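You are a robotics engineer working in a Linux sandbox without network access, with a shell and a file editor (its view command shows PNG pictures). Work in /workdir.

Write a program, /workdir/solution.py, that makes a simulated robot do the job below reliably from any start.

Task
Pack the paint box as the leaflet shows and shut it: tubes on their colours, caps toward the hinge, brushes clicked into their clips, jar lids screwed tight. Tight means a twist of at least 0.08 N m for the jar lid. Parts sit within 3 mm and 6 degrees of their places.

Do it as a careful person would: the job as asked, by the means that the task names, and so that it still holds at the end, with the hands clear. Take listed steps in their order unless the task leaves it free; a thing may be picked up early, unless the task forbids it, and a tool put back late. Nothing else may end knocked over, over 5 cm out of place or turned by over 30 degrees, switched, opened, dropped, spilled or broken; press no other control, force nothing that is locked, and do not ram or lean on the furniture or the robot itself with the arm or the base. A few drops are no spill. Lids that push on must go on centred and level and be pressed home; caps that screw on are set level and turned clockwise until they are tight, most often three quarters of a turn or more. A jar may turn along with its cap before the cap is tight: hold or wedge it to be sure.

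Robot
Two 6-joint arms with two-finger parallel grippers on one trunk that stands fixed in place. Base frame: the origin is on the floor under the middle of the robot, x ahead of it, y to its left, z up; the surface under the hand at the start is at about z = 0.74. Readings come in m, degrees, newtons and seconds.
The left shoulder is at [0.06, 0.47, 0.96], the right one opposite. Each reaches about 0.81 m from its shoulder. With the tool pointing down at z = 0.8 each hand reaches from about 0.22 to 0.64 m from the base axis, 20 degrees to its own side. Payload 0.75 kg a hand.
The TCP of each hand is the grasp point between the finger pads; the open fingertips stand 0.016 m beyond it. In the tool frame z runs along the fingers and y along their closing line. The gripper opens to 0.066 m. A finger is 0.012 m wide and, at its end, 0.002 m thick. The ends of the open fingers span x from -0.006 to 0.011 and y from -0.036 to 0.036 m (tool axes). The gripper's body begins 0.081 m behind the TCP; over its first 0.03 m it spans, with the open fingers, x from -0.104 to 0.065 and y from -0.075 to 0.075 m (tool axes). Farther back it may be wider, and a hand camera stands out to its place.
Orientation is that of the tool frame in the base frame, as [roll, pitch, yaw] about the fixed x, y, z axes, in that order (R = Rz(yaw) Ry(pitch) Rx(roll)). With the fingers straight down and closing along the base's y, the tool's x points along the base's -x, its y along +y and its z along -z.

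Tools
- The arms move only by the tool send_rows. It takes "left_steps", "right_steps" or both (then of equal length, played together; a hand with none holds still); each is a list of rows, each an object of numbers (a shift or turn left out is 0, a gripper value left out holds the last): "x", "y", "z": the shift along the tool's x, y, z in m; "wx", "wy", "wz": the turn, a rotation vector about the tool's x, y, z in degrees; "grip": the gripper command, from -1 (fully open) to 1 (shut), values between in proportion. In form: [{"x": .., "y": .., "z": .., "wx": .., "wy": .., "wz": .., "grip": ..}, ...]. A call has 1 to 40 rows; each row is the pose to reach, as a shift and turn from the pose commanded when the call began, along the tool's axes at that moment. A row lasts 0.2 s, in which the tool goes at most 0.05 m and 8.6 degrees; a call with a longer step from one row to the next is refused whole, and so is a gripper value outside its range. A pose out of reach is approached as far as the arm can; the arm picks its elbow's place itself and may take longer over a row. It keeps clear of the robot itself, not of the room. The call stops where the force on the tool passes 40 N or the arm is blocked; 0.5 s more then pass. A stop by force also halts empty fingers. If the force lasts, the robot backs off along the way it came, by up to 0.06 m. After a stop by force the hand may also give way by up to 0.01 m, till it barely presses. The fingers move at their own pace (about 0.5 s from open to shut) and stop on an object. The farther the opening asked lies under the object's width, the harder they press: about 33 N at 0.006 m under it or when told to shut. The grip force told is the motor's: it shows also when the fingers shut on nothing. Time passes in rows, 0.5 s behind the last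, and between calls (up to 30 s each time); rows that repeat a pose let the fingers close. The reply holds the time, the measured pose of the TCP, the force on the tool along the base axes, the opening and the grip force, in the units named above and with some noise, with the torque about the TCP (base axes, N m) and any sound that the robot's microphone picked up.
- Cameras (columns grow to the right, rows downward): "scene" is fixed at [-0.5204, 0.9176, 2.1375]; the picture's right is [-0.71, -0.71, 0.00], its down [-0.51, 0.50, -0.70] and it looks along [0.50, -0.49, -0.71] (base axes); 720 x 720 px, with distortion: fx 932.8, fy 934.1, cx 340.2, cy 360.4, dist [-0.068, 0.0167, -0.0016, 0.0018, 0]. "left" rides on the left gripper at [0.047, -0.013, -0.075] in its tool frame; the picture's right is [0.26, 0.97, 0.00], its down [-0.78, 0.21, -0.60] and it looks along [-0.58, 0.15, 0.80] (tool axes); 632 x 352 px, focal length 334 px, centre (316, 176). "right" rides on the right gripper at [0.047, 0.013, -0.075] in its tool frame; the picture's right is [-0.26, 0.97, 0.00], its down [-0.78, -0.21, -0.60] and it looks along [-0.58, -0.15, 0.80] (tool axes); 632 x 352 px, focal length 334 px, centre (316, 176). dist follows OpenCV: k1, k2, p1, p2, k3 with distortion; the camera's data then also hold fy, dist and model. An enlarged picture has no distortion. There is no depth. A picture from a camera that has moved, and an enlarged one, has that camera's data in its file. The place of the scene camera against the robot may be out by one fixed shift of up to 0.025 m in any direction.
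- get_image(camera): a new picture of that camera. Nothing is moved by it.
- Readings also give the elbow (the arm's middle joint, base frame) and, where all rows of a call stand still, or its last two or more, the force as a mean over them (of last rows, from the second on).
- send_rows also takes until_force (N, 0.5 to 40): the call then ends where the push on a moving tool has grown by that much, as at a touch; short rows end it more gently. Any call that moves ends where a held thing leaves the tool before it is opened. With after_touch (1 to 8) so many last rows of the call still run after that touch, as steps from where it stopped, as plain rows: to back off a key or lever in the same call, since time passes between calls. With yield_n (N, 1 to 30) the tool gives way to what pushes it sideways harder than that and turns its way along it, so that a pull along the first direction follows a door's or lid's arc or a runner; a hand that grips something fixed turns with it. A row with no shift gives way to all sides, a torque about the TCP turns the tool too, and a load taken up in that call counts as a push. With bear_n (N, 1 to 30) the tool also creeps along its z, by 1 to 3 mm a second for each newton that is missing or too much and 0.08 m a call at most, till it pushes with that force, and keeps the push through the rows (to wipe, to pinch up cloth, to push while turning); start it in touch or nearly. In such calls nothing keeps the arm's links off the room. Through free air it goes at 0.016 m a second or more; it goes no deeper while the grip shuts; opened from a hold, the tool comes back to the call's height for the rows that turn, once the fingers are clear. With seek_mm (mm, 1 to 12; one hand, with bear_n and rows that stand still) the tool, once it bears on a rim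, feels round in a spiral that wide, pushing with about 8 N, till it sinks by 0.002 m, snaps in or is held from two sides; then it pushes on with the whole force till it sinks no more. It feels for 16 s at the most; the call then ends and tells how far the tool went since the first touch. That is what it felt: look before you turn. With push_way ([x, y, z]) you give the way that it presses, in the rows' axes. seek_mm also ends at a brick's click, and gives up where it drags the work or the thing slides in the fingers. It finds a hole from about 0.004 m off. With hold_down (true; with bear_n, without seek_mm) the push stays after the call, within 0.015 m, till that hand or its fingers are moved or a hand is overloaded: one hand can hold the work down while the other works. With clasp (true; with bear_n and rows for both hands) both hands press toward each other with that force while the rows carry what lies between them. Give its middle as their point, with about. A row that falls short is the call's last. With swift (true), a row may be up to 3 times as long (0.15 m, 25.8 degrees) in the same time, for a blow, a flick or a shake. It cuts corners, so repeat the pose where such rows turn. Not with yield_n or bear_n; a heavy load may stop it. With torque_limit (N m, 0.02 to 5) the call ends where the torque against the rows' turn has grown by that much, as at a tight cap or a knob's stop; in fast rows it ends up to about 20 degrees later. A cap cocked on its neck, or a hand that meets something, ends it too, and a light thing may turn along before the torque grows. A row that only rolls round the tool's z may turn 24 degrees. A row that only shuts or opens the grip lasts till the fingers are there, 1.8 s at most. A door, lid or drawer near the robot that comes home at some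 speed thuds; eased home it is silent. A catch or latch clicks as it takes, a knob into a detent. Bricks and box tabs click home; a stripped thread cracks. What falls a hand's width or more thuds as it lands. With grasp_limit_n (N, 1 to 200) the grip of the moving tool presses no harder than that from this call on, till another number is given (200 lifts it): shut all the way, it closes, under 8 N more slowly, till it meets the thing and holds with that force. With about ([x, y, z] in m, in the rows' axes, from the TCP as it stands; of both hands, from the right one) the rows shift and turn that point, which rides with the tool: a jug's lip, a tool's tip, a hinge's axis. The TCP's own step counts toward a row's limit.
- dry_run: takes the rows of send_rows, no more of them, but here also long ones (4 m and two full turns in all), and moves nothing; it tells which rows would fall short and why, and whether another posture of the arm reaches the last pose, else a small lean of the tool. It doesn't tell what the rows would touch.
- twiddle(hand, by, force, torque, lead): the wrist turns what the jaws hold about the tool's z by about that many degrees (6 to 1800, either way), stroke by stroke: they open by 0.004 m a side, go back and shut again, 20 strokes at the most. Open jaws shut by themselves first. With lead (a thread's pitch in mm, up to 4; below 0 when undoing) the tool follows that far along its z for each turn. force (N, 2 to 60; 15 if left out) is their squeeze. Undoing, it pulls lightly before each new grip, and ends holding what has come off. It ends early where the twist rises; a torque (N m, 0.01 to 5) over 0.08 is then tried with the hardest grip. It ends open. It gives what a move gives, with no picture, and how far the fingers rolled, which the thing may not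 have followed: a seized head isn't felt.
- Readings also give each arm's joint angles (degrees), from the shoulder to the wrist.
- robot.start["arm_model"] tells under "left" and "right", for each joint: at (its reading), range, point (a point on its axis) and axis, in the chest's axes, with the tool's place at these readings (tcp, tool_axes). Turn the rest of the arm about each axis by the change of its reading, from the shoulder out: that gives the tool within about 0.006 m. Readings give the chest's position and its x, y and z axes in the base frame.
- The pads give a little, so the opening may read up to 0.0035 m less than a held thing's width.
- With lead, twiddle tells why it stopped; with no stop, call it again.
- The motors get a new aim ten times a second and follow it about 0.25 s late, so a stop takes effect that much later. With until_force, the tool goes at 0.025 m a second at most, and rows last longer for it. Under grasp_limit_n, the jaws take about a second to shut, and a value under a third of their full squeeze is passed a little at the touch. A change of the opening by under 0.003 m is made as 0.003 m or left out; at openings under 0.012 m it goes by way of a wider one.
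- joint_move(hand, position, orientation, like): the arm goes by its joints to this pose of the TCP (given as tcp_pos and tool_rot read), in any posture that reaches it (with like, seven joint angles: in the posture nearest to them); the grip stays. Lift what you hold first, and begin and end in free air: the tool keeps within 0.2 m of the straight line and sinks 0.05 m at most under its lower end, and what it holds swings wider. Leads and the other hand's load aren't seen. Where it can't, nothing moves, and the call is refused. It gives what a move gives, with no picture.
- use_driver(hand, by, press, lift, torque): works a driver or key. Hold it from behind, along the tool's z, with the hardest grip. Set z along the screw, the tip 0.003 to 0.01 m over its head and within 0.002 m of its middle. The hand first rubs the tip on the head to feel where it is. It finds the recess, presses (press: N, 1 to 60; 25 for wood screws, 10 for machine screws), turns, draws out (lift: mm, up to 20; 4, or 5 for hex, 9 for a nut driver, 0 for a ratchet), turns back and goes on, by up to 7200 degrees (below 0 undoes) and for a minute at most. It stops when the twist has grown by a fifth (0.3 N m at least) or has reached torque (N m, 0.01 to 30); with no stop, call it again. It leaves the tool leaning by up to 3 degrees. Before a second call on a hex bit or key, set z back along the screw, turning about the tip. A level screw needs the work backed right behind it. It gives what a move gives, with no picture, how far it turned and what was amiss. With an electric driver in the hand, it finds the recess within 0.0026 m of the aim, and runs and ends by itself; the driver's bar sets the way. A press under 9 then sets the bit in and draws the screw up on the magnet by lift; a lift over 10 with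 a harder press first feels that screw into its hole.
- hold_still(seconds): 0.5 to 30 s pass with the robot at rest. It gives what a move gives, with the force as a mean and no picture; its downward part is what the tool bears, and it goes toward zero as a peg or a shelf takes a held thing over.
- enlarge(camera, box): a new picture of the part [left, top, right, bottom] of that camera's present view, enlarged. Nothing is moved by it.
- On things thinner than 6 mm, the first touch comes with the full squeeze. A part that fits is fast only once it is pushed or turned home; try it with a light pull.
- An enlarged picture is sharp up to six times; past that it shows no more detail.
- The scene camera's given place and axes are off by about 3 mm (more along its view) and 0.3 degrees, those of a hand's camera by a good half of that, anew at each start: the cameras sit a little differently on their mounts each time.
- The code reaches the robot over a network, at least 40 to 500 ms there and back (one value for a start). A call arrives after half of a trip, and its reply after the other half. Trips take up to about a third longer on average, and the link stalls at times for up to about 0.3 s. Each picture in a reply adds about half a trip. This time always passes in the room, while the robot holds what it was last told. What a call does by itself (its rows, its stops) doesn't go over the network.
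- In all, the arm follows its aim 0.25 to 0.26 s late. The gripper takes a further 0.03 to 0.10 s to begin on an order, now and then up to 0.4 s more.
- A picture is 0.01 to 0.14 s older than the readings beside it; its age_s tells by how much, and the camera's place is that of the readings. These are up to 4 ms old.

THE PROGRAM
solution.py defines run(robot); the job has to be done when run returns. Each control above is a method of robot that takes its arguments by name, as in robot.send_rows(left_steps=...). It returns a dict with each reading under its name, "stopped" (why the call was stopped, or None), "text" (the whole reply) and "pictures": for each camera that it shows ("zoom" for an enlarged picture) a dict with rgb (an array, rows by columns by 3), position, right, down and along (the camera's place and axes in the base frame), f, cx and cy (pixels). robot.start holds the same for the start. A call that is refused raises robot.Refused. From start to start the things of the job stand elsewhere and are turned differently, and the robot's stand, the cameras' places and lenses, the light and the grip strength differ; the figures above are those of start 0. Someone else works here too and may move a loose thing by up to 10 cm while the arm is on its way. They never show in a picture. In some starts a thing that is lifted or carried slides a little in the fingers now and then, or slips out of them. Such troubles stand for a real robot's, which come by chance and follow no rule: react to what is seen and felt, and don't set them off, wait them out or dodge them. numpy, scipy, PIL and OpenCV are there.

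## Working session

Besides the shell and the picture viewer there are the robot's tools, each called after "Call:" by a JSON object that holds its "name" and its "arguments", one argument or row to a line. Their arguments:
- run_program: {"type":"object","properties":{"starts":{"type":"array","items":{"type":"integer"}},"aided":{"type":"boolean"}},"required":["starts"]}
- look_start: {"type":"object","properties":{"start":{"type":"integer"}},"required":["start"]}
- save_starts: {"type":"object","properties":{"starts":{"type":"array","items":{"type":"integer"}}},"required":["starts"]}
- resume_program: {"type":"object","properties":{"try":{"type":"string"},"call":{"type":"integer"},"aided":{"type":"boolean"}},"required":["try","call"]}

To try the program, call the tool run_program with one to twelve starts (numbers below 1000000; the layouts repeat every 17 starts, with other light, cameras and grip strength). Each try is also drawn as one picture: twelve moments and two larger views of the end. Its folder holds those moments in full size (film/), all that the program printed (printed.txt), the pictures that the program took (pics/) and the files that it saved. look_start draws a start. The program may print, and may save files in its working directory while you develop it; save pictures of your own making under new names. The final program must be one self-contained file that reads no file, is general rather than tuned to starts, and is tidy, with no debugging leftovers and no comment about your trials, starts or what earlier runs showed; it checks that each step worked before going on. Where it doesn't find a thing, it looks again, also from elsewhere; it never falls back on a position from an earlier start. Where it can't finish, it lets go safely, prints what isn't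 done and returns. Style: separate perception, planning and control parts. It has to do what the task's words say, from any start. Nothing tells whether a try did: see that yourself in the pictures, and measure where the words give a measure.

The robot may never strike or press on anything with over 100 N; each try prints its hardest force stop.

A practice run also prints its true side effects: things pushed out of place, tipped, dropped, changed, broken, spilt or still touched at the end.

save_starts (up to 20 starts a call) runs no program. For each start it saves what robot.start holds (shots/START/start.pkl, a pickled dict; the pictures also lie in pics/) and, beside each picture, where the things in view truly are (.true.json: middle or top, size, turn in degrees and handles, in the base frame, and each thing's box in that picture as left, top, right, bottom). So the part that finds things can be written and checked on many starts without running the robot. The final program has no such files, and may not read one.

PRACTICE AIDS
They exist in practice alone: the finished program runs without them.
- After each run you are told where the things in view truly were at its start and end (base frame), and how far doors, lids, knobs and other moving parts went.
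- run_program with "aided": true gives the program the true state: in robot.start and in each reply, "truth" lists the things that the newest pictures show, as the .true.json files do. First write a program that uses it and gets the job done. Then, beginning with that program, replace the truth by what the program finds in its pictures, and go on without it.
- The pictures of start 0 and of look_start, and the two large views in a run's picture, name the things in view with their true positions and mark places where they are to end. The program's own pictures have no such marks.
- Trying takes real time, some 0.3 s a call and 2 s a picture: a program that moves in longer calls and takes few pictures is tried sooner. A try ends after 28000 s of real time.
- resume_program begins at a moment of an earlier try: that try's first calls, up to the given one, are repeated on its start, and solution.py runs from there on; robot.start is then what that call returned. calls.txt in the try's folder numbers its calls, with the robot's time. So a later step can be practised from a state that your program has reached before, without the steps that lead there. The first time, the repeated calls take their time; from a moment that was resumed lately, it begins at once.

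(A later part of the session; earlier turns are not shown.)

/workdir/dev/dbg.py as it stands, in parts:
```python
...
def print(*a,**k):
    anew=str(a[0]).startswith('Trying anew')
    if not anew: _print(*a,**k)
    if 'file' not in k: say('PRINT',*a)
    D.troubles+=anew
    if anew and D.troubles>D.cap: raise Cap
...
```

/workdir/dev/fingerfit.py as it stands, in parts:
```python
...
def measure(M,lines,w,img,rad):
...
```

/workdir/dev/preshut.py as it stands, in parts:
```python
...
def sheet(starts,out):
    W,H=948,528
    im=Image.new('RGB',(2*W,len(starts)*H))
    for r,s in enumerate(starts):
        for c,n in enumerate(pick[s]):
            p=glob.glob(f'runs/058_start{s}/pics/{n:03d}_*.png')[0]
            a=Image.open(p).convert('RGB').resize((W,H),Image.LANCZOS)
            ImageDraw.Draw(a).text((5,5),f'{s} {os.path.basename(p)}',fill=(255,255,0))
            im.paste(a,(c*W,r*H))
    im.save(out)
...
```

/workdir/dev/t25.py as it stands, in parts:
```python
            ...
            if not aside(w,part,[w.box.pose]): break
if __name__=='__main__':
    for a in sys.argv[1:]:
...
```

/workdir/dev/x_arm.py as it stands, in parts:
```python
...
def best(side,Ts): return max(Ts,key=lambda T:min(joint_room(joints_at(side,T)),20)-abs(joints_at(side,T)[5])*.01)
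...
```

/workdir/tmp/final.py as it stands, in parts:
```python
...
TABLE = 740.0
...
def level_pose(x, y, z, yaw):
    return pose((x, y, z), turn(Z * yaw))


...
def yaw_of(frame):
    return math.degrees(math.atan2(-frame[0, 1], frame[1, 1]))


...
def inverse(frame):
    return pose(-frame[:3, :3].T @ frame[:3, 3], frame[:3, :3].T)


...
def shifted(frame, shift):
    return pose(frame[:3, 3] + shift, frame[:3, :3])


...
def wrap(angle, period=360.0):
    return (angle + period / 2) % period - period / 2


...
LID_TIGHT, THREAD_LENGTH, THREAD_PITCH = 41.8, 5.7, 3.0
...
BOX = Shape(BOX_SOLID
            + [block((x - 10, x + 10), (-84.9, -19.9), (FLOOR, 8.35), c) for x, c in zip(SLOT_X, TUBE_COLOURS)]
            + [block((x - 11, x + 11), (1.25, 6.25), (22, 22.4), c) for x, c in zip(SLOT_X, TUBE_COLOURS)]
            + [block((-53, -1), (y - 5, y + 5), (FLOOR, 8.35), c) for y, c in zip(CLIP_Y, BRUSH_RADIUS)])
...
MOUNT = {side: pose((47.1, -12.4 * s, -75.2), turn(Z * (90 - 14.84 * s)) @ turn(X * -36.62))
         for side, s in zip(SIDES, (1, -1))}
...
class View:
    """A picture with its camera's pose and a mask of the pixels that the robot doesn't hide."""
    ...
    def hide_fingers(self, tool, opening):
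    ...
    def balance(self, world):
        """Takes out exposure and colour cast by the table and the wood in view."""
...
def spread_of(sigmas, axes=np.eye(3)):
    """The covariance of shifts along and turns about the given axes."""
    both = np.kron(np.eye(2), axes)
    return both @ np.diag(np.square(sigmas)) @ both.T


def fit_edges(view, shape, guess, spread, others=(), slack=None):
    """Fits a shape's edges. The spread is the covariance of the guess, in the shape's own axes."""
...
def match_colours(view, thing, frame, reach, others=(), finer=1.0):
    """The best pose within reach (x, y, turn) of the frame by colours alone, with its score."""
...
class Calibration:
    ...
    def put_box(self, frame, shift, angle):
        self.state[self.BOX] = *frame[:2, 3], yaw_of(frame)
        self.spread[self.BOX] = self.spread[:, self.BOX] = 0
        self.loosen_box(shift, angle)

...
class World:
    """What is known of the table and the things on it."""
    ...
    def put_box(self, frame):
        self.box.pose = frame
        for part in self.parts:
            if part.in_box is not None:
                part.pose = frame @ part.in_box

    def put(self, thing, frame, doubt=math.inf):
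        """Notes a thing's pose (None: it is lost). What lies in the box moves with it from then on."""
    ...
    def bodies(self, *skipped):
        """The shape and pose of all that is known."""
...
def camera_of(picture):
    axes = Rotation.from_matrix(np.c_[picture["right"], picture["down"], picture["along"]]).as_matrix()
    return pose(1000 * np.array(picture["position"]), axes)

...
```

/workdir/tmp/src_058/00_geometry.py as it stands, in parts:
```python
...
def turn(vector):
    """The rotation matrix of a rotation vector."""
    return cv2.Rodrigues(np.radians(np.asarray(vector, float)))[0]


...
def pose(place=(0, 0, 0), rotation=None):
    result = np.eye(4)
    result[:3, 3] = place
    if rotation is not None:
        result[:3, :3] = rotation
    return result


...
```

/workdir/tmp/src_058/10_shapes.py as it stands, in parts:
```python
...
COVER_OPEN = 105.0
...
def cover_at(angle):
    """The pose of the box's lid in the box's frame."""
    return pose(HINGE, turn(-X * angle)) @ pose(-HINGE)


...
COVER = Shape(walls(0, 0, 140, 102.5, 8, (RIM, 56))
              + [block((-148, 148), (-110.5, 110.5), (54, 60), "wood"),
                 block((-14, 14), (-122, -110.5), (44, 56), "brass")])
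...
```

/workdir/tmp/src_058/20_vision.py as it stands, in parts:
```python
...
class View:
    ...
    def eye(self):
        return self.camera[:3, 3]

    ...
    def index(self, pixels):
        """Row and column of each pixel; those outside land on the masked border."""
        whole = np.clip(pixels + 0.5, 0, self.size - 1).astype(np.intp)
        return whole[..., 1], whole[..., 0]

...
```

```bash
cd /workdir; cat > dev/measure.py <<'EOF'
import sys, glob, json, os, importlib.util
from multiprocessing import Pool
import numpy as np
from PIL import Image
spec=importlib.util.spec_from_file_location('S','tmp/final.py'); S=importlib.util.module_from_spec(spec); sys.modules['S']=S; spec.loader.exec_module(S)
globals().update({k:v for k,v in vars(S).items() if not k.startswith('__')})
pick={97:(690,692,695,699),98:(720,722,725,728,731,735),99:(919,922,924,928,930),100:(777,779,783,787),101:(790,792,796,799,803),102:(731,734,737,741),103:(829,831,834,838),104:(820,822,824,827,831),105:(787,789,792,796),106:(720,722,724,728),107:(766,768,770,775),108:(975,977,980,983,987)}
def load(s,n):
    p=glob.glob(f'runs/058_start{s}/pics/{n:03d}_*.png')[0]
    d=json.load(open(p[:-4]+'.json')); d['rgb']=np.array(Image.open(p).convert('RGB'))
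    return d, os.path.basename(p)[4:-4]
def seat(part): return shifted(part.seat,-Z*THREAD_LENGTH) if part.kind=='lid' else part.seat
def place(w,frame):
    w.put_box(frame)
    for p in w.parts: w.put(p,frame@seat(p),3)
def one(s):
    w=World(); out={i:[] for i in range(len(w.parts))}; notes=[]
    d,_=load(s,pick[s][0]); v=View(d,camera_of(d)); box=level_pose(350,0,TABLE,-90); place(w,box); v.balance(w)
    _,box=match_colours(v,w.box,box,(72,144,24)); _,box=match_colours(v,w.box,box,(12.1,12.1,8.1),(),1/3)
    for n in pick[s][1:]:
        d,side=load(s,n); cam=camera_of(d); v=View(d,cam); tool=cam@inverse(MOUNT[side]); v.hide_fingers(tool,66); place(w,box); v.balance(w)
        _,g=match_colours(v,w.box,box,(48,48,8)); _,g=match_colours(v,w.box,g,(12.1,12.1,8.1),(),1/3)
        for k in range(3):
            place(w,g); f=fit_edges(v,BOX,g,spread_of((10,10,10,3,3,3)),w.bodies(w.box),(7,7,3) if k<2 else None); g=f.pose
        notes.append(f'{n}:{f.support:.2f}')
        if f.support<0.7: continue
        v.camera=box@inverse(g)@v.camera; place(w,box); v.balance(w)
        for i,p in enumerate(w.parts):
            sig=(3,3,3,.2,.2,.1) if p.kind=='lid' else (4,4,.2,.2,.2,5)
            if p.kind=='lid': sig=(1,1,4,.2,.2,.1)
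            q=fit_edges(v,p.shape,p.pose,spread_of(sig),w.bodies(p),(3,5,3) if p.kind!='lid' else None)
            if q.support>0.62 and q.count>25:
                o=inverse(box@seat(p))@q.pose; sd=np.sqrt(np.diag(q.spread))
                out[i].append((np.r_[o[:3,3],wrap(yaw_of(o),p.period)],sd[[0,1,2,5]]))
    lines=[f'== {s} '+' '.join(notes)]
    for i,p in enumerate(w.parts):
        if not out[i]: lines.append(f'  {str(p):12s} not measured'); continue
        m,sd=map(np.array,zip(*out[i])); wt=1/(sd**2+0.05); e=(m*wt).sum(0)/wt.sum(0)
        lines.append(f'  {str(p):12s} {e[0]:5.1f} {e[1]:5.1f} = {np.hypot(*e[:2]):.1f} z {e[2]:4.1f} turn {e[3]:4.1f} n {len(m)} sd {np.round(1/np.sqrt(wt.sum(0))[:2],1)}'+(' <<<' if np.hypot(*e[:2])>2.4 or abs(e[3])>4 else ''))
    return '\n'.join(lines)
if __name__=='__main__':
    with Pool(4) as P:
        for r in P.map(one,[int(a) for a in sys.argv[1:]] or sorted(pick)): print(r)
EOF
OMP_NUM_THREADS=1 timeout 550 python3 dev/measure.py
```

```text
== 97 692:0.35 695:0.23 699:0.30
  white tube   not measured
  yellow tube  not measured
  orange tube  not measured
  red tube     not measured
  purple tube  not measured
  blue tube    not measured
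  green tube   not measured
  red brush    not measured
  blue brush   not measured
  black brush  not measured
  tin          not measured
  jar          not measured
  jar          not measured
  lid          not measured
  lid          not measured
== 98 722:0.93 725:0.53 728:0.64 731:0.36 735:0.47
  white tube     0.0  -0.2 = 0.2 z  0.0 turn  0.2 n 1 sd [0.3 0.3]
  yellow tube    0.9  -0.8 = 1.2 z -0.0 turn -0.3 n 1 sd [0.3 0.3]
  orange tube    0.1  -0.7 = 0.7 z -0.0 turn  0.6 n 1 sd [0.3 0.3]
  red tube       0.4  -1.7 = 1.7 z -0.1 turn -0.6 n 1 sd [0.3 0.3]
  purple tube    0.8  -0.4 = 0.9 z -0.0 turn  0.1 n 1 sd [0.3 0.3]
  blue tube     -1.0   0.1 = 1.0 z -0.0 turn  0.3 n 1 sd [0.3 0.3]
  green tube    -1.4   0.0 = 1.4 z -0.0 turn -0.0 n 1 sd [0.3 0.3]
  red brush      0.4   0.1 = 0.5 z -0.0 turn -0.2 n 1 sd [0.4 0.7]
  blue brush   not measured
  black brush  not measured
  tin           -0.4   0.4 = 0.5 z  0.0 turn -0.0 n 1 sd [0.5 0.3]
  jar          not measured
  jar          not measured
  lid          not measured
  lid          not measured
== 99 922:0.38 924:0.56 928:0.52 930:0.31
  white tube   not measured
  yellow tube  not measured
  orange tube  not measured
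  red tube     not measured
  purple tube  not measured
  blue tube    not measured
  green tube   not measured
  red brush    not measured
  blue brush   not measured
  black brush  not measured
  tin          not measured
  jar          not measured
  jar          not measured
  lid          not measured
  lid          not measured
== 100 779:0.89 783:0.85 787:0.53
  white tube    -0.6  -0.1 = 0.6 z  0.0 turn  0.9 n 1 sd [0.3 0.3]
  yellow tube   -0.3  -0.7 = 0.7 z -0.0 turn  0.9 n 1 sd [0.3 0.3]
  orange tube   -1.8   0.4 = 1.9 z  0.0 turn  0.3 n 1 sd [0.3 0.3]
  red tube       1.2   0.1 = 1.2 z -0.0 turn -1.1 n 1 sd [0.3 0.3]
  purple tube    0.0   1.6 = 1.6 z -0.0 turn -0.3 n 2 sd [0.2 0.2]
  blue tube      1.0  -1.0 = 1.4 z -0.0 turn  0.3 n 2 sd [0.2 0.2]
  green tube     0.5   1.9 = 2.0 z -0.0 turn -0.5 n 2 sd [0.2 0.2]
  red brush    not measured
  blue brush   not measured
  black brush  not measured
  tin           -0.6  -0.4 = 0.7 z  0.0 turn  0.2 n 2 sd [0.2 0.2]
  jar           -0.6  -1.1 = 1.3 z  0.0 turn -0.3 n 1 sd [0.3 0.7]
  jar           -0.2  -0.7 = 0.7 z  0.0 turn -0.8 n 1 sd [0.4 0.4]
  lid            0.1  -0.2 = 0.3 z  0.1 turn -0.0 n 1 sd [0.3 0.5]
  lid            0.2   0.1 = 0.2 z -1.1 turn -0.0 n 1 sd [0.3 0.3]
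== 101 792:0.95 796:0.48 799:0.53 803:0.36
  white tube    -0.5  -0.2 = 0.5 z -0.0 turn  0.0 n 1 sd [0.6 0.3]
  yellow tube    0.9  -0.5 = 1.0 z -0.0 turn -1.0 n 1 sd [0.4 0.3]
  orange tube    1.7  -0.8 = 1.9 z  0.0 turn -0.8 n 1 sd [0.4 0.3]
  red tube       1.1  -0.9 = 1.4 z -0.0 turn -1.1 n 1 sd [0.3 0.3]
  purple tube   -0.5   0.3 = 0.6 z -0.0 turn -0.3 n 1 sd [0.3 0.3]
  blue tube      0.7  -0.1 = 0.7 z -0.1 turn -1.0 n 1 sd [0.3 0.3]
  green tube     0.1  -0.0 = 0.1 z -0.0 turn -0.1 n 1 sd [0.3 0.2]
  red brush      0.5   0.1 = 0.5 z  0.0 turn -0.2 n 1 sd [0.4 0.3]
  blue brush     0.2  -0.0 = 0.2 z -0.0 turn -0.2 n 1 sd [1.  0.4]
  black brush    0.7   0.8 = 1.1 z -0.0 turn  0.4 n 1 sd [1.1 0.7]
  tin          not measured
  jar          not measured
  jar          not measured
  lid            0.4  -0.1 = 0.4 z -1.3 turn  0.0 n 1 sd [0.5 0.3]
  lid          not measured
== 102 734:0.45 737:0.91 741:0.63
  white tube   not measured
  yellow tube  not measured
  orange tube  not measured
  red tube     not measured
  purple tube  not measured
  blue tube      0.6  -1.9 = 2.0 z -0.0 turn  1.0 n 1 sd [0.3 0.3]
  green tube    -0.5  -0.6 = 0.8 z -0.1 turn -0.8 n 1 sd [0.3 0.3]
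  red brush    not measured
  blue brush   not measured
  black brush  not measured
  tin           -0.4   0.4 = 0.5 z -0.0 turn  0.3 n 1 sd [0.3 0.3]
  jar           -3.8   1.9 = 4.2 z  0.0 turn  6.2 n 1 sd [0.7 0.4] <<<
  jar           -1.4   0.3 = 1.4 z  0.0 turn  0.2 n 1 sd [0.7 0.4]
  lid            0.3   0.3 = 0.4 z -1.0 turn -0.0 n 1 sd [0.5 0.3]
  lid            0.4   0.3 = 0.5 z -1.9 turn -0.0 n 1 sd [0.5 0.4]
== 103 831:0.58 834:0.47 838:0.94
  white tube     1.4   1.1 = 1.8 z -0.0 turn -1.8 n 1 sd [0.3 0.3]
  yellow tube   -1.0   1.2 = 1.6 z  0.0 turn -0.1 n 1 sd [0.3 0.3]
  orange tube   -0.1   0.5 = 0.5 z -0.0 turn  0.9 n 1 sd [0.3 0.3]
  red tube      -0.9   0.9 = 1.3 z -0.0 turn -0.1 n 1 sd [0.4 0.3]
  purple tube    0.8  -0.5 = 0.9 z -0.0 turn -0.3 n 1 sd [0.4 0.3]
  blue tube     -0.4  -0.0 = 0.4 z -0.0 turn -0.1 n 1 sd [0.4 0.3]
  green tube     1.0  -0.3 = 1.1 z -0.0 turn -0.8 n 1 sd [0.4 0.3]
  red brush     -0.3  -0.1 = 0.4 z -0.0 turn -0.4 n 1 sd [0.5 0.3]
  blue brush    -0.2  -0.3 = 0.4 z -0.0 turn -0.1 n 1 sd [0.6 0.3]
  black brush   -0.9  -0.8 = 1.1 z -0.0 turn  1.1 n 1 sd [0.7 0.3]
  tin          not measured
  jar          not measured
  jar          not measured
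  lid            0.1   0.0 = 0.1 z  0.3 turn -0.0 n 1 sd [0.9 0.5]
  lid            0.2  -0.2 = 0.2 z  0.2 turn -0.0 n 1 sd [1.  0.5]
== 104 822:0.37 824:0.24 827:0.54 831:0.50
  white tube   not measured
  yellow tube  not measured
  orange tube  not measured
  red tube     not measured
  purple tube  not measured
  blue tube    not measured
  green tube   not measured
  red brush    not measured
  blue brush   not measured
  black brush  not measured
  tin          not measured
  jar          not measured
  jar          not measured
  lid          not measured
  lid          not measured
== 105 789:0.45 792:0.50 796:0.61
  white tube   not measured
  yellow tube  not measured
  orange tube  not measured
  red tube     not measured
  purple tube  not measured
  blue tube    not measured
  green tube   not measured
  red brush    not measured
  blue brush   not measured
  black brush  not measured
  tin          not measured
  jar          not measured
  jar          not measured
  lid          not measured
  lid          not measured
== 106 722:0.87 724:0.84 728:0.90
  white tube     0.3  -0.7 = 0.7 z  0.0 turn -0.1 n 1 sd [0.3 0.3]
  yellow tube   -0.2  -0.8 = 0.8 z -0.0 turn -0.1 n 1 sd [0.3 0.3]
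  orange tube   -2.3   0.8 = 2.4 z  0.0 turn  0.5 n 2 sd [0.2 0.2]
  red tube       0.2   0.4 = 0.4 z -0.0 turn -0.7 n 2 sd [0.2 0.2]
  purple tube    0.3  -0.4 = 0.5 z -0.0 turn -0.1 n 3 sd [0.2 0.2]
  blue tube      0.7   2.6 = 2.6 z -0.0 turn -0.3 n 3 sd [0.2 0.2] <<<
  green tube    -0.3  -0.9 = 0.9 z -0.0 turn -0.0 n 3 sd [0.2 0.2]
  red brush      0.1  -0.0 = 0.1 z -0.0 turn  0.0 n 1 sd [0.5 0.3]
  blue brush     0.3  -0.3 = 0.4 z -0.0 turn  0.3 n 1 sd [0.4 0.3]
  black brush    0.5  -0.6 = 0.8 z -0.0 turn  0.4 n 1 sd [0.4 0.3]
  tin            0.3   0.2 = 0.3 z -0.0 turn -0.1 n 3 sd [0.2 0.2]
  jar           -0.4   1.1 = 1.2 z  0.0 turn -1.5 n 2 sd [0.3 0.3]
  jar            0.3   2.1 = 2.1 z  0.0 turn -2.1 n 2 sd [0.3 0.3]
  lid            0.4  -0.1 = 0.4 z -2.0 turn  0.0 n 1 sd [0.5 0.4]
  lid            0.3   0.5 = 0.5 z -1.9 turn -0.0 n 2 sd [0.3 0.3]
== 107 768:0.91 770:0.63 775:0.57
  white tube     0.1  -0.1 = 0.2 z  0.0 turn -0.2 n 1 sd [0.3 0.3]
  yellow tube    0.3  -1.3 = 1.4 z  0.0 turn  0.7 n 1 sd [0.3 0.3]
  orange tube   -0.6  -0.2 = 0.6 z -0.0 turn  0.2 n 1 sd [0.3 0.3]
  red tube       0.1   1.2 = 1.2 z  0.0 turn -0.6 n 1 sd [0.3 0.3]
  purple tube   -0.4   0.5 = 0.7 z -0.0 turn -0.2 n 1 sd [0.3 0.3]
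  blue tube     -0.5  -1.0 = 1.1 z -0.0 turn -0.4 n 1 sd [0.3 0.3]
  green tube    -0.9   1.0 = 1.3 z -0.0 turn -0.2 n 1 sd [0.3 0.3]
  red brush    not measured
  blue brush   not measured
  black brush  not measured
  tin           -0.2  -0.7 = 0.8 z -0.0 turn -0.7 n 1 sd [0.8 0.3]
  jar          not measured
  jar          not measured
  lid          not measured
  lid          not measured
== 108 977:0.92 980:0.90 983:0.51 987:0.63
  white tube    -1.8   1.4 = 2.2 z  0.0 turn  2.0 n 1 sd [0.3 0.3]
  yellow tube   -1.3  -0.3 = 1.4 z  0.0 turn  0.8 n 1 sd [0.3 0.3]
  orange tube    0.3  -0.2 = 0.4 z  0.0 turn  1.3 n 2 sd [0.4 0.2]
  red tube       0.1   0.1 = 0.1 z -0.0 turn -0.3 n 2 sd [0.3 0.2]
  purple tube   -0.4   0.6 = 0.8 z -0.0 turn  0.1 n 2 sd [0.2 0.2]
  blue tube     -0.7   0.0 = 0.7 z -0.0 turn  0.1 n 2 sd [0.2 0.2]
  green tube    -0.4  -1.2 = 1.2 z -0.0 turn  0.2 n 2 sd [0.2 0.2]
  red brush      0.4  -0.1 = 0.4 z  0.0 turn -0.1 n 2 sd [0.3 0.2]
  blue brush     0.3  -0.1 = 0.3 z  0.0 turn -0.0 n 1 sd [0.3 0.3]
  black brush    0.6  -0.4 = 0.7 z -0.0 turn -0.0 n 1 sd [0.4 0.9]
  tin            0.3   0.7 = 0.7 z -0.0 turn -0.4 n 2 sd [0.2 0.2]
  jar          not measured
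  jar           -3.5  -0.5 = 3.5 z  0.0 turn -0.5 n 1 sd [0.6 0.3] <<<
  lid            0.4  -0.4 = 0.6 z -0.6 turn -0.0 n 1 sd [0.4 0.4]
  lid            0.3  -0.2 = 0.4 z -1.8 turn -0.0 n 1 sd [0.4 0.3]
```

```bash
cd /workdir; python3 - <<'EOF'
s=open('dev/measure.py').read()
old=s[s.index("        _,g=match_colours(v,w.box,box,(48,48,8))"):s.index("        notes.append")]
new='''        _,g0=match_colours(v,w.box,box,(60,60,8)); _,g0=match_colours(v,w.box,g0,(12.1,12.1,8.1),(),1/3)
        rng=np.random.default_rng(n); best=None
        for trial in range(70):
            if trial<40:
                wob=cam@pose(rng.normal(0,4,3),turn(rng.normal(0,2.5,3)))@inverse(cam) if trial else np.eye(4)
                g=wob@(g0 if trial%2==0 else box)
            else:
                wob=cam@pose(rng.normal(0,5,3),turn(rng.normal(0,1.5,3)))@inverse(cam); g=wob@best.pose
            for k in range(3):
                w.put_box(g); f=fit_edges(v,BOX,g,spread_of((10,10,10,3,3,3)),[(p.shape,p.pose) for p in w.parts]+[(COVER,g@cover_at(COVER_OPEN))],(14,14,4) if k<1 else (5,5,2) if k<2 else None); g=f.pose
            if best is None or (f.count>100 and f.support>best.support): best=f
            if best.support>0.86: break
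        f=best; g=f.pose
'''
s=s.replace(old,new).replace("if f.support<0.7: continue","if f.support<0.78: continue").replace("for i,p in enumerate(w.parts):\n        if not out[i]","for i,p in enumerate(w.parts):\n        if p.kind=='jar': continue\n        if not out[i]").replace("Pool(4)","Pool(os.cpu_count())")
open('dev/measure.py','w').write(s)
EOF
nproc; OMP_NUM_THREADS=1 timeout 570 python3 dev/measure.py > tmp/measure.txt; cat tmp/measure.txt
```

```text
2
== 97 692:0.88 695:0.38 699:0.91
  white tube     0.4  -0.3 = 0.5 z -0.0 turn  0.9 n 2 sd [0.2 0.2]
  yellow tube   -0.6  -0.0 = 0.6 z  0.0 turn -0.1 n 2 sd [0.2 0.2]
  orange tube    0.6   0.7 = 0.9 z  0.0 turn  1.5 n 2 sd [0.2 0.2]
  red tube       0.9   0.1 = 0.9 z -0.0 turn -0.4 n 2 sd [0.2 0.2]
  purple tube    0.8  -0.9 = 1.2 z -0.0 turn  0.7 n 2 sd [0.2 0.2]
  blue tube     -0.5  -0.2 = 0.5 z -0.0 turn -1.3 n 2 sd [0.2 0.2]
  green tube    -0.2   0.5 = 0.5 z -0.0 turn -0.1 n 2 sd [0.2 0.2]
  red brush     -0.8  -0.3 = 0.9 z -0.0 turn  0.1 n 1 sd [0.6 0.3]
  blue brush    -0.7  -0.6 = 0.9 z -0.0 turn  0.1 n 1 sd [0.6 0.3]
  black brush    0.2  -1.1 = 1.1 z  0.0 turn  1.1 n 1 sd [1.9 0.3]
  tin           -1.7   0.3 = 1.7 z -0.0 turn  3.9 n 1 sd [0.7 0.3]
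  lid            0.2   0.1 = 0.2 z -0.2 turn -0.0 n 1 sd [0.9 0.5]
  lid          not measured
== 98 722:0.94 725:0.92 728:0.92 731:0.93 735:0.89
  white tube    -0.0  -0.0 = 0.0 z  0.0 turn  0.2 n 3 sd [0.2 0.2]
  yellow tube    1.3  -0.6 = 1.4 z -0.0 turn -0.4 n 4 sd [0.2 0.1]
  orange tube    0.5  -0.5 = 0.7 z -0.0 turn -0.6 n 5 sd [0.1 0.1]
  red tube       0.2  -1.7 = 1.7 z -0.0 turn -0.7 n 5 sd [0.1 0.1]
  purple tube    0.5  -0.3 = 0.6 z -0.0 turn  0.1 n 5 sd [0.1 0.1]
  blue tube     -1.0   0.2 = 1.0 z -0.0 turn  0.2 n 5 sd [0.1 0.1]
  green tube    -1.2   0.2 = 1.2 z -0.0 turn -0.3 n 4 sd [0.2 0.1]
  red brush      0.2  -0.1 = 0.2 z -0.0 turn -0.1 n 5 sd [0.2 0.2]
  blue brush    -0.0  -0.2 = 0.2 z -0.0 turn  0.1 n 3 sd [0.3 0.2]
  black brush    0.1  -0.5 = 0.5 z -0.0 turn -0.3 n 2 sd [0.3 0.2]
  tin           -0.4   0.0 = 0.4 z -0.0 turn -0.1 n 4 sd [0.2 0.2]
  lid            0.1  -0.2 = 0.2 z  1.3 turn -0.0 n 2 sd [0.3 0.4]
  lid           -0.0  -0.5 = 0.5 z  0.3 turn  0.0 n 2 sd [0.3 0.3]
== 99 922:0.88 924:0.92 928:0.96 930:0.96
  white tube     1.1  -0.3 = 1.1 z  0.0 turn -0.2 n 3 sd [0.2 0.2]
  yellow tube   -1.2   0.6 = 1.4 z  0.0 turn -0.3 n 3 sd [0.2 0.2]
  orange tube   -0.5  -0.8 = 1.0 z -0.0 turn  0.1 n 3 sd [0.2 0.2]
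  red tube       0.6  -1.1 = 1.3 z -0.0 turn -1.0 n 3 sd [0.2 0.2]
  purple tube    1.0   0.7 = 1.2 z  0.0 turn -0.8 n 3 sd [0.2 0.2]
  blue tube     -0.1   0.1 = 0.2 z -0.0 turn -0.4 n 3 sd [0.2 0.2]
  green tube    -0.2  -0.5 = 0.5 z -0.0 turn  0.3 n 4 sd [0.2 0.1]
  red brush     -0.2   0.0 = 0.2 z -0.0 turn -0.2 n 3 sd [0.3 0.2]
  blue brush    -0.4   0.1 = 0.4 z -0.0 turn  0.0 n 2 sd [0.4 0.2]
  black brush   -0.2  -0.0 = 0.2 z -0.0 turn  0.1 n 3 sd [0.3 0.2]
  tin           -0.5   0.1 = 0.5 z -0.0 turn -0.4 n 1 sd [0.3 0.3]
  lid            0.1  -0.1 = 0.2 z -1.1 turn  0.0 n 1 sd [0.3 0.3]
  lid           -0.3   0.3 = 0.4 z -1.3 turn  0.0 n 1 sd [0.3 0.5]
== 100 779:0.88 783:0.87 787:0.94
  white tube    -0.3  -0.0 = 0.3 z  0.0 turn  1.1 n 2 sd [0.2 0.2]
  yellow tube   -0.4  -0.7 = 0.8 z -0.0 turn  1.2 n 2 sd [0.2 0.2]
  orange tube   -1.7   0.4 = 1.7 z  0.0 turn  0.0 n 2 sd [0.2 0.2]
  red tube       1.2   0.1 = 1.2 z -0.0 turn -1.0 n 2 sd [0.2 0.2]
  purple tube    0.0   1.6 = 1.6 z -0.0 turn -0.1 n 3 sd [0.2 0.2]
  blue tube      1.0  -1.0 = 1.4 z -0.0 turn  0.4 n 3 sd [0.2 0.2]
  green tube     0.6   1.9 = 2.0 z -0.0 turn -0.5 n 3 sd [0.2 0.2]
  red brush     -0.5  -0.1 = 0.5 z -0.0 turn -0.2 n 1 sd [0.5 0.3]
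  blue brush    -0.7  -0.4 = 0.8 z -0.0 turn -0.2 n 1 sd [0.6 0.3]
  black brush   -1.4  -0.6 = 1.6 z -0.0 turn -0.1 n 1 sd [1.4 0.3]
  tin           -0.6  -0.3 = 0.7 z  0.0 turn  0.2 n 2 sd [0.2 0.2]
  lid            0.1  -0.2 = 0.2 z  0.2 turn -0.0 n 2 sd [0.3 0.4]
  lid            0.2   0.0 = 0.2 z -1.2 turn -0.0 n 1 sd [0.3 0.3]
== 101 792:0.94 796:0.95 799:0.96 803:0.95
  white tube    -0.2  -0.1 = 0.2 z -0.0 turn -0.0 n 3 sd [0.2 0.2]
  yellow tube    0.1  -0.4 = 0.4 z  0.0 turn -0.2 n 3 sd [0.2 0.2]
  orange tube    1.1  -0.7 = 1.3 z  0.0 turn -0.1 n 3 sd [0.2 0.2]
  red tube       0.5  -0.9 = 1.1 z -0.0 turn -0.5 n 4 sd [0.2 0.1]
  purple tube   -0.8   0.4 = 0.9 z -0.0 turn -0.3 n 4 sd [0.2 0.1]
  blue tube      0.7   0.0 = 0.7 z -0.0 turn -1.0 n 3 sd [0.2 0.2]
  green tube     0.4   0.1 = 0.4 z -0.0 turn -0.4 n 4 sd [0.2 0.1]
  red brush      0.2   0.3 = 0.4 z -0.0 turn -0.2 n 4 sd [0.2 0.1]
  blue brush     0.4  -0.2 = 0.5 z -0.0 turn -0.1 n 3 sd [0.3 0.2]
  black brush    0.3  -0.3 = 0.4 z -0.0 turn  0.1 n 3 sd [0.3 0.2]
  tin            0.0   0.3 = 0.3 z -0.0 turn -0.1 n 2 sd [0.2 0.2]
  lid            0.3  -0.1 = 0.3 z  0.0 turn  0.0 n 3 sd [0.2 0.2]
  lid            0.3  -0.0 = 0.3 z  0.2 turn -0.0 n 2 sd [0.3 0.3]
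== 102 734:0.86 737:0.92 741:0.95
  white tube     0.2   0.9 = 0.9 z  0.0 turn -0.5 n 2 sd [0.2 0.2]
  yellow tube   -0.5   1.2 = 1.3 z -0.0 turn  0.3 n 2 sd [0.2 0.2]
  orange tube   -0.6  -1.2 = 1.3 z -0.0 turn -0.7 n 2 sd [0.2 0.2]
  red tube      -2.0  -0.2 = 2.0 z -0.0 turn  0.7 n 2 sd [0.2 0.2]
  purple tube    0.9  -0.4 = 1.0 z -0.0 turn -0.5 n 2 sd [0.2 0.2]
  blue tube      0.9  -1.9 = 2.1 z -0.0 turn  0.6 n 3 sd [0.2 0.2]
  green tube    -0.6  -0.5 = 0.7 z -0.0 turn -0.4 n 3 sd [0.2 0.2]
  red brush     -0.0  -0.3 = 0.3 z  0.0 turn -0.2 n 1 sd [0.5 0.3]
  blue brush     0.1  -0.4 = 0.4 z -0.0 turn -0.2 n 1 sd [0.5 0.3]
  black brush    0.0  -0.5 = 0.5 z -0.0 turn -0.1 n 1 sd [0.4 0.3]
  tin           -0.3   0.4 = 0.5 z -0.0 turn  0.3 n 1 sd [0.3 0.3]
  lid            0.4   0.3 = 0.5 z -1.0 turn -0.0 n 1 sd [0.5 0.3]
  lid            0.5   0.3 = 0.6 z -1.9 turn -0.0 n 1 sd [0.5 0.4]
== 103 831:0.88 834:0.85 838:0.94
  white tube     1.1   0.9 = 1.4 z -0.0 turn -1.8 n 2 sd [0.2 0.2]
  yellow tube   -1.2   1.1 = 1.6 z -0.0 turn -0.7 n 2 sd [0.2 0.2]
  orange tube   -0.2   0.4 = 0.5 z  0.0 turn  1.1 n 2 sd [0.2 0.2]
  red tube      -0.8   0.8 = 1.1 z -0.0 turn -0.4 n 2 sd [0.2 0.2]
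  purple tube    0.7  -0.5 = 0.8 z -0.0 turn -0.6 n 3 sd [0.2 0.2]
  blue tube     -0.4  -0.0 = 0.5 z -0.0 turn  0.0 n 3 sd [0.2 0.2]
  green tube     0.7  -0.2 = 0.8 z -0.0 turn -1.0 n 3 sd [0.2 0.2]
  red brush     -0.3  -0.2 = 0.4 z -0.0 turn -0.3 n 1 sd [0.5 0.3]
  blue brush    -0.4  -0.4 = 0.5 z -0.0 turn  0.1 n 1 sd [0.7 0.3]
  black brush   -0.8  -0.9 = 1.2 z  0.0 turn  0.9 n 1 sd [0.7 0.3]
  tin           -0.6   0.4 = 0.7 z  0.0 turn -0.9 n 1 sd [0.3 0.3]
  lid            0.2  -0.1 = 0.2 z  0.1 turn  0.0 n 2 sd [0.3 0.4]
  lid            0.3  -0.1 = 0.3 z -0.0 turn -0.0 n 2 sd [0.3 0.3]
== 104 822:0.42 824:0.92 827:0.96 831:0.95
  white tube     0.5  -0.5 = 0.7 z -0.0 turn  0.9 n 2 sd [0.2 0.2]
  yellow tube    0.1   0.0 = 0.1 z -0.0 turn -0.7 n 2 sd [0.2 0.2]
  orange tube   -0.4   0.8 = 0.9 z -0.0 turn -0.4 n 3 sd [0.2 0.2]
  red tube      -0.2  -0.8 = 0.8 z -0.0 turn  0.3 n 3 sd [0.2 0.2]
  purple tube    0.3  -0.6 = 0.7 z -0.0 turn -0.2 n 2 sd [0.2 0.2]
  blue tube      0.1   0.8 = 0.8 z -0.0 turn -0.1 n 2 sd [0.2 0.2]
  green tube     0.6  -0.9 = 1.0 z -0.0 turn -0.1 n 2 sd [0.2 0.2]
  red brush      0.3  -0.0 = 0.3 z -0.0 turn -0.3 n 3 sd [0.3 0.2]
  blue brush     0.1  -0.2 = 0.2 z -0.0 turn -0.1 n 2 sd [0.3 0.2]
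  black brush    0.2  -0.3 = 0.4 z -0.0 turn -0.1 n 2 sd [0.3 0.2]
  tin           -0.2  -0.1 = 0.2 z -0.0 turn -0.4 n 1 sd [0.3 0.3]
  lid            0.2  -0.7 = 0.7 z -0.8 turn  0.0 n 1 sd [0.4 0.4]
  lid           -0.2   0.2 = 0.3 z -1.0 turn -0.0 n 1 sd [0.5 0.3]
== 105 789:0.87 792:0.85 796:0.97
  white tube    -0.5  -0.1 = 0.5 z -0.0 turn -0.4 n 2 sd [0.2 0.2]
  yellow tube   -0.4  -0.3 = 0.5 z -0.0 turn -0.4 n 2 sd [0.2 0.2]
  orange tube   -0.9  -0.7 = 1.1 z -0.0 turn -0.3 n 2 sd [0.2 0.2]
  red tube       0.4   0.6 = 0.7 z -0.0 turn  0.2 n 2 sd [0.2 0.2]
  purple tube    0.4   0.5 = 0.6 z -0.0 turn -0.3 n 3 sd [0.2 0.2]
  blue tube     -0.4   1.7 = 1.8 z -0.0 turn -0.3 n 3 sd [0.2 0.2]
  green tube     0.6  -1.6 = 1.7 z -0.0 turn -0.1 n 3 sd [0.2 0.2]
  red brush      0.5   0.0 = 0.5 z  0.0 turn -0.2 n 1 sd [0.5 0.3]
  blue brush    -0.1  -0.0 = 0.1 z -0.0 turn -0.0 n 1 sd [0.4 0.3]
  black brush    0.1  -0.3 = 0.4 z -0.0 turn -0.2 n 1 sd [0.5 0.3]
  tin           -0.7   0.2 = 0.8 z  0.0 turn  0.6 n 2 sd [0.2 0.2]
  lid            0.2  -0.5 = 0.5 z  0.1 turn -0.0 n 1 sd [0.3 0.6]
  lid            0.0   0.1 = 0.1 z -2.3 turn -0.0 n 1 sd [0.3 0.3]
== 106 722:0.87 724:0.85 728:0.92
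  white tube     0.3  -0.7 = 0.7 z  0.0 turn -0.0 n 1 sd [0.3 0.3]
  yellow tube   -0.3  -0.8 = 0.8 z -0.0 turn -0.1 n 1 sd [0.3 0.3]
  orange tube   -2.3   0.7 = 2.4 z  0.0 turn  0.5 n 2 sd [0.2 0.2]
  red tube       0.2   0.4 = 0.4 z -0.0 turn -0.7 n 2 sd [0.2 0.2]
  purple tube    0.3  -0.4 = 0.5 z -0.0 turn -0.1 n 3 sd [0.2 0.2]
  blue tube      0.7   2.5 = 2.6 z -0.0 turn -0.3 n 3 sd [0.2 0.2] <<<
  green tube    -0.3  -0.9 = 0.9 z -0.0 turn -0.0 n 3 sd [0.2 0.2]
  red brush      0.1  -0.0 = 0.1 z -0.0 turn  0.0 n 1 sd [0.5 0.3]
  blue brush     0.3  -0.3 = 0.4 z -0.0 turn  0.3 n 1 sd [0.4 0.3]
  black brush    0.5  -0.6 = 0.8 z -0.0 turn  0.4 n 1 sd [0.4 0.3]
  tin            0.5   0.1 = 0.5 z -0.0 turn -1.1 n 3 sd [0.2 0.2]
  lid            0.4  -0.2 = 0.4 z -2.1 turn  0.0 n 1 sd [0.5 0.4]
  lid            0.3   0.4 = 0.5 z -1.8 turn -0.0 n 2 sd [0.3 0.3]
== 107 768:0.91 770:0.92 775:0.94
  white tube     0.4  -0.0 = 0.4 z -0.0 turn -0.1 n 2 sd [0.2 0.2]
  yellow tube    0.2  -1.2 = 1.2 z -0.0 turn  0.4 n 2 sd [0.2 0.2]
  orange tube   -0.6  -0.0 = 0.6 z -0.0 turn -0.0 n 2 sd [0.2 0.2]
  red tube      -0.2   1.3 = 1.3 z  0.0 turn -0.3 n 2 sd [0.2 0.2]
  purple tube   -0.5   0.6 = 0.8 z -0.0 turn -0.2 n 2 sd [0.2 0.2]
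  blue tube     -0.3  -1.0 = 1.0 z -0.0 turn -0.2 n 2 sd [0.2 0.2]
  green tube    -0.1   0.9 = 0.9 z -0.0 turn  0.7 n 3 sd [0.2 0.2]
  red brush     -0.2  -0.4 = 0.4 z -0.0 turn  0.1 n 2 sd [0.3 0.3]
  blue brush     0.0  -0.4 = 0.4 z -0.0 turn -0.1 n 2 sd [0.4 0.3]
  black brush  not measured
  tin           -0.4  -0.4 = 0.5 z  0.0 turn -1.0 n 2 sd [0.3 0.2]
  lid            0.3   0.1 = 0.3 z  0.5 turn -0.0 n 2 sd [0.3 0.4]
  lid            0.0   0.1 = 0.1 z -0.3 turn -0.0 n 1 sd [0.3 0.3]
== 108 977:0.93 980:0.89 983:0.95 987:0.95
  white tube    -1.7   1.4 = 2.2 z  0.0 turn  2.0 n 3 sd [0.2 0.2]
  yellow tube   -0.6  -0.2 = 0.6 z -0.0 turn  0.4 n 3 sd [0.2 0.1]
  orange tube    0.2  -0.4 = 0.5 z  0.0 turn  0.5 n 4 sd [0.2 0.1]
  red tube      -0.4   0.1 = 0.4 z -0.0 turn -0.1 n 4 sd [0.2 0.1]
  purple tube   -0.4   0.7 = 0.9 z -0.0 turn  0.1 n 4 sd [0.2 0.1]
  blue tube     -0.7   0.0 = 0.7 z -0.0 turn  0.1 n 3 sd [0.2 0.1]
  green tube    -0.2  -1.2 = 1.2 z -0.0 turn  0.1 n 3 sd [0.2 0.1]
  red brush      0.1  -0.0 = 0.1 z -0.0 turn -0.1 n 4 sd [0.2 0.1]
  blue brush    -0.1  -0.1 = 0.1 z -0.0 turn -0.0 n 3 sd [0.2 0.2]
  black brush   -0.1  -1.0 = 1.0 z -0.0 turn -0.7 n 3 sd [0.2 0.2]
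  tin            0.2   0.7 = 0.7 z -0.0 turn -0.4 n 2 sd [0.2 0.2]
  lid            0.5  -0.4 = 0.6 z -0.5 turn -0.0 n 1 sd [0.4 0.4]
  lid            0.3  -0.2 = 0.3 z -1.8 turn -0.0 n 1 sd [0.4 0.3]
```

```bash
cd /workdir; cmp solution.py runs/058_start97/solution.py && echo "solution.py is the tried version"; python3 dev/lint.py; python3 -c "import ast;ast.parse(open('solution.py').read());print('parses')"; grep -nE "truth|open\(|pickle|\.save|imwrite|debug|trial" solution.py | grep -v "is_open(\|binary_opening" | head; for s in $(seq 97 108); do echo "$s: $(grep -c 'Trying anew' runs/058_start$s/printed.txt) retries; $(tail -1 runs/058_start$s/printed.txt)"; done; cat runs/058_start*/printed.txt | grep anew | sort | uniq -c | sort -rn
```

```text
solution.py is the tried version
lines 3102 long [] trailing []
unused []
undefined set()
files []
parses
97: 1 retries; The paint box is packed and shut.
98: 4 retries; The paint box is packed and shut.
99: 6 retries; The paint box is packed and shut.
100: 0 retries; The paint box is packed and shut.
101: 8 retries; The paint box is packed and shut.
102: 0 retries; The paint box is packed and shut.
103: 3 retries; The paint box is packed and shut.
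104: 3 retries; The paint box is packed and shut.
105: 1 retries; The paint box is packed and shut.
106: 0 retries; The paint box is packed and shut.
107: 1 retries; The paint box is packed and shut.
108: 11 retries; The paint box is packed and shut.
      7 Trying anew: the green tube lies otherwise than planned.
      6 Trying anew: the tin is not where it was.
      6 Trying anew: a finger has met something.
      3 Trying anew: the purple tube lies otherwise than planned.
      3 Trying anew: the orange tube lies otherwise than planned.
      3 Trying anew: stopped in row 8 (left hand): the held thing left the tool; the commanded pose is now the measured one.
      1 Trying anew: the yellow tube is not where it was.
      1 Trying anew: the purple tube is not where it was.
      1 Trying anew: the jar has turned in the fingers.
      1 Trying anew: the hand has missed the yellow tube.
      1 Trying anew: the green tube is not where it was.
      1 Trying anew: stopped in row 6 (left hand): the held thing left the tool; the commanded pose is now the measured one.
      1 Trying anew: stopped in row 5 (left hand): the held thing left the tool; the commanded pose is now the measured one.
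      1 Trying anew: stopped in row 30 (left hand): the held thing left the tool; the commanded pose is now the measured one.
      1 Trying anew: stopped in row 11 (right hand): the held thing left the tool; the commanded pose is now the measured one.
      1 Trying anew: stopped in row 1 (left hand): the force on the tool passed its limit at 40 N (the readings are from after the stop); the commanded pose is now the measured one.
```

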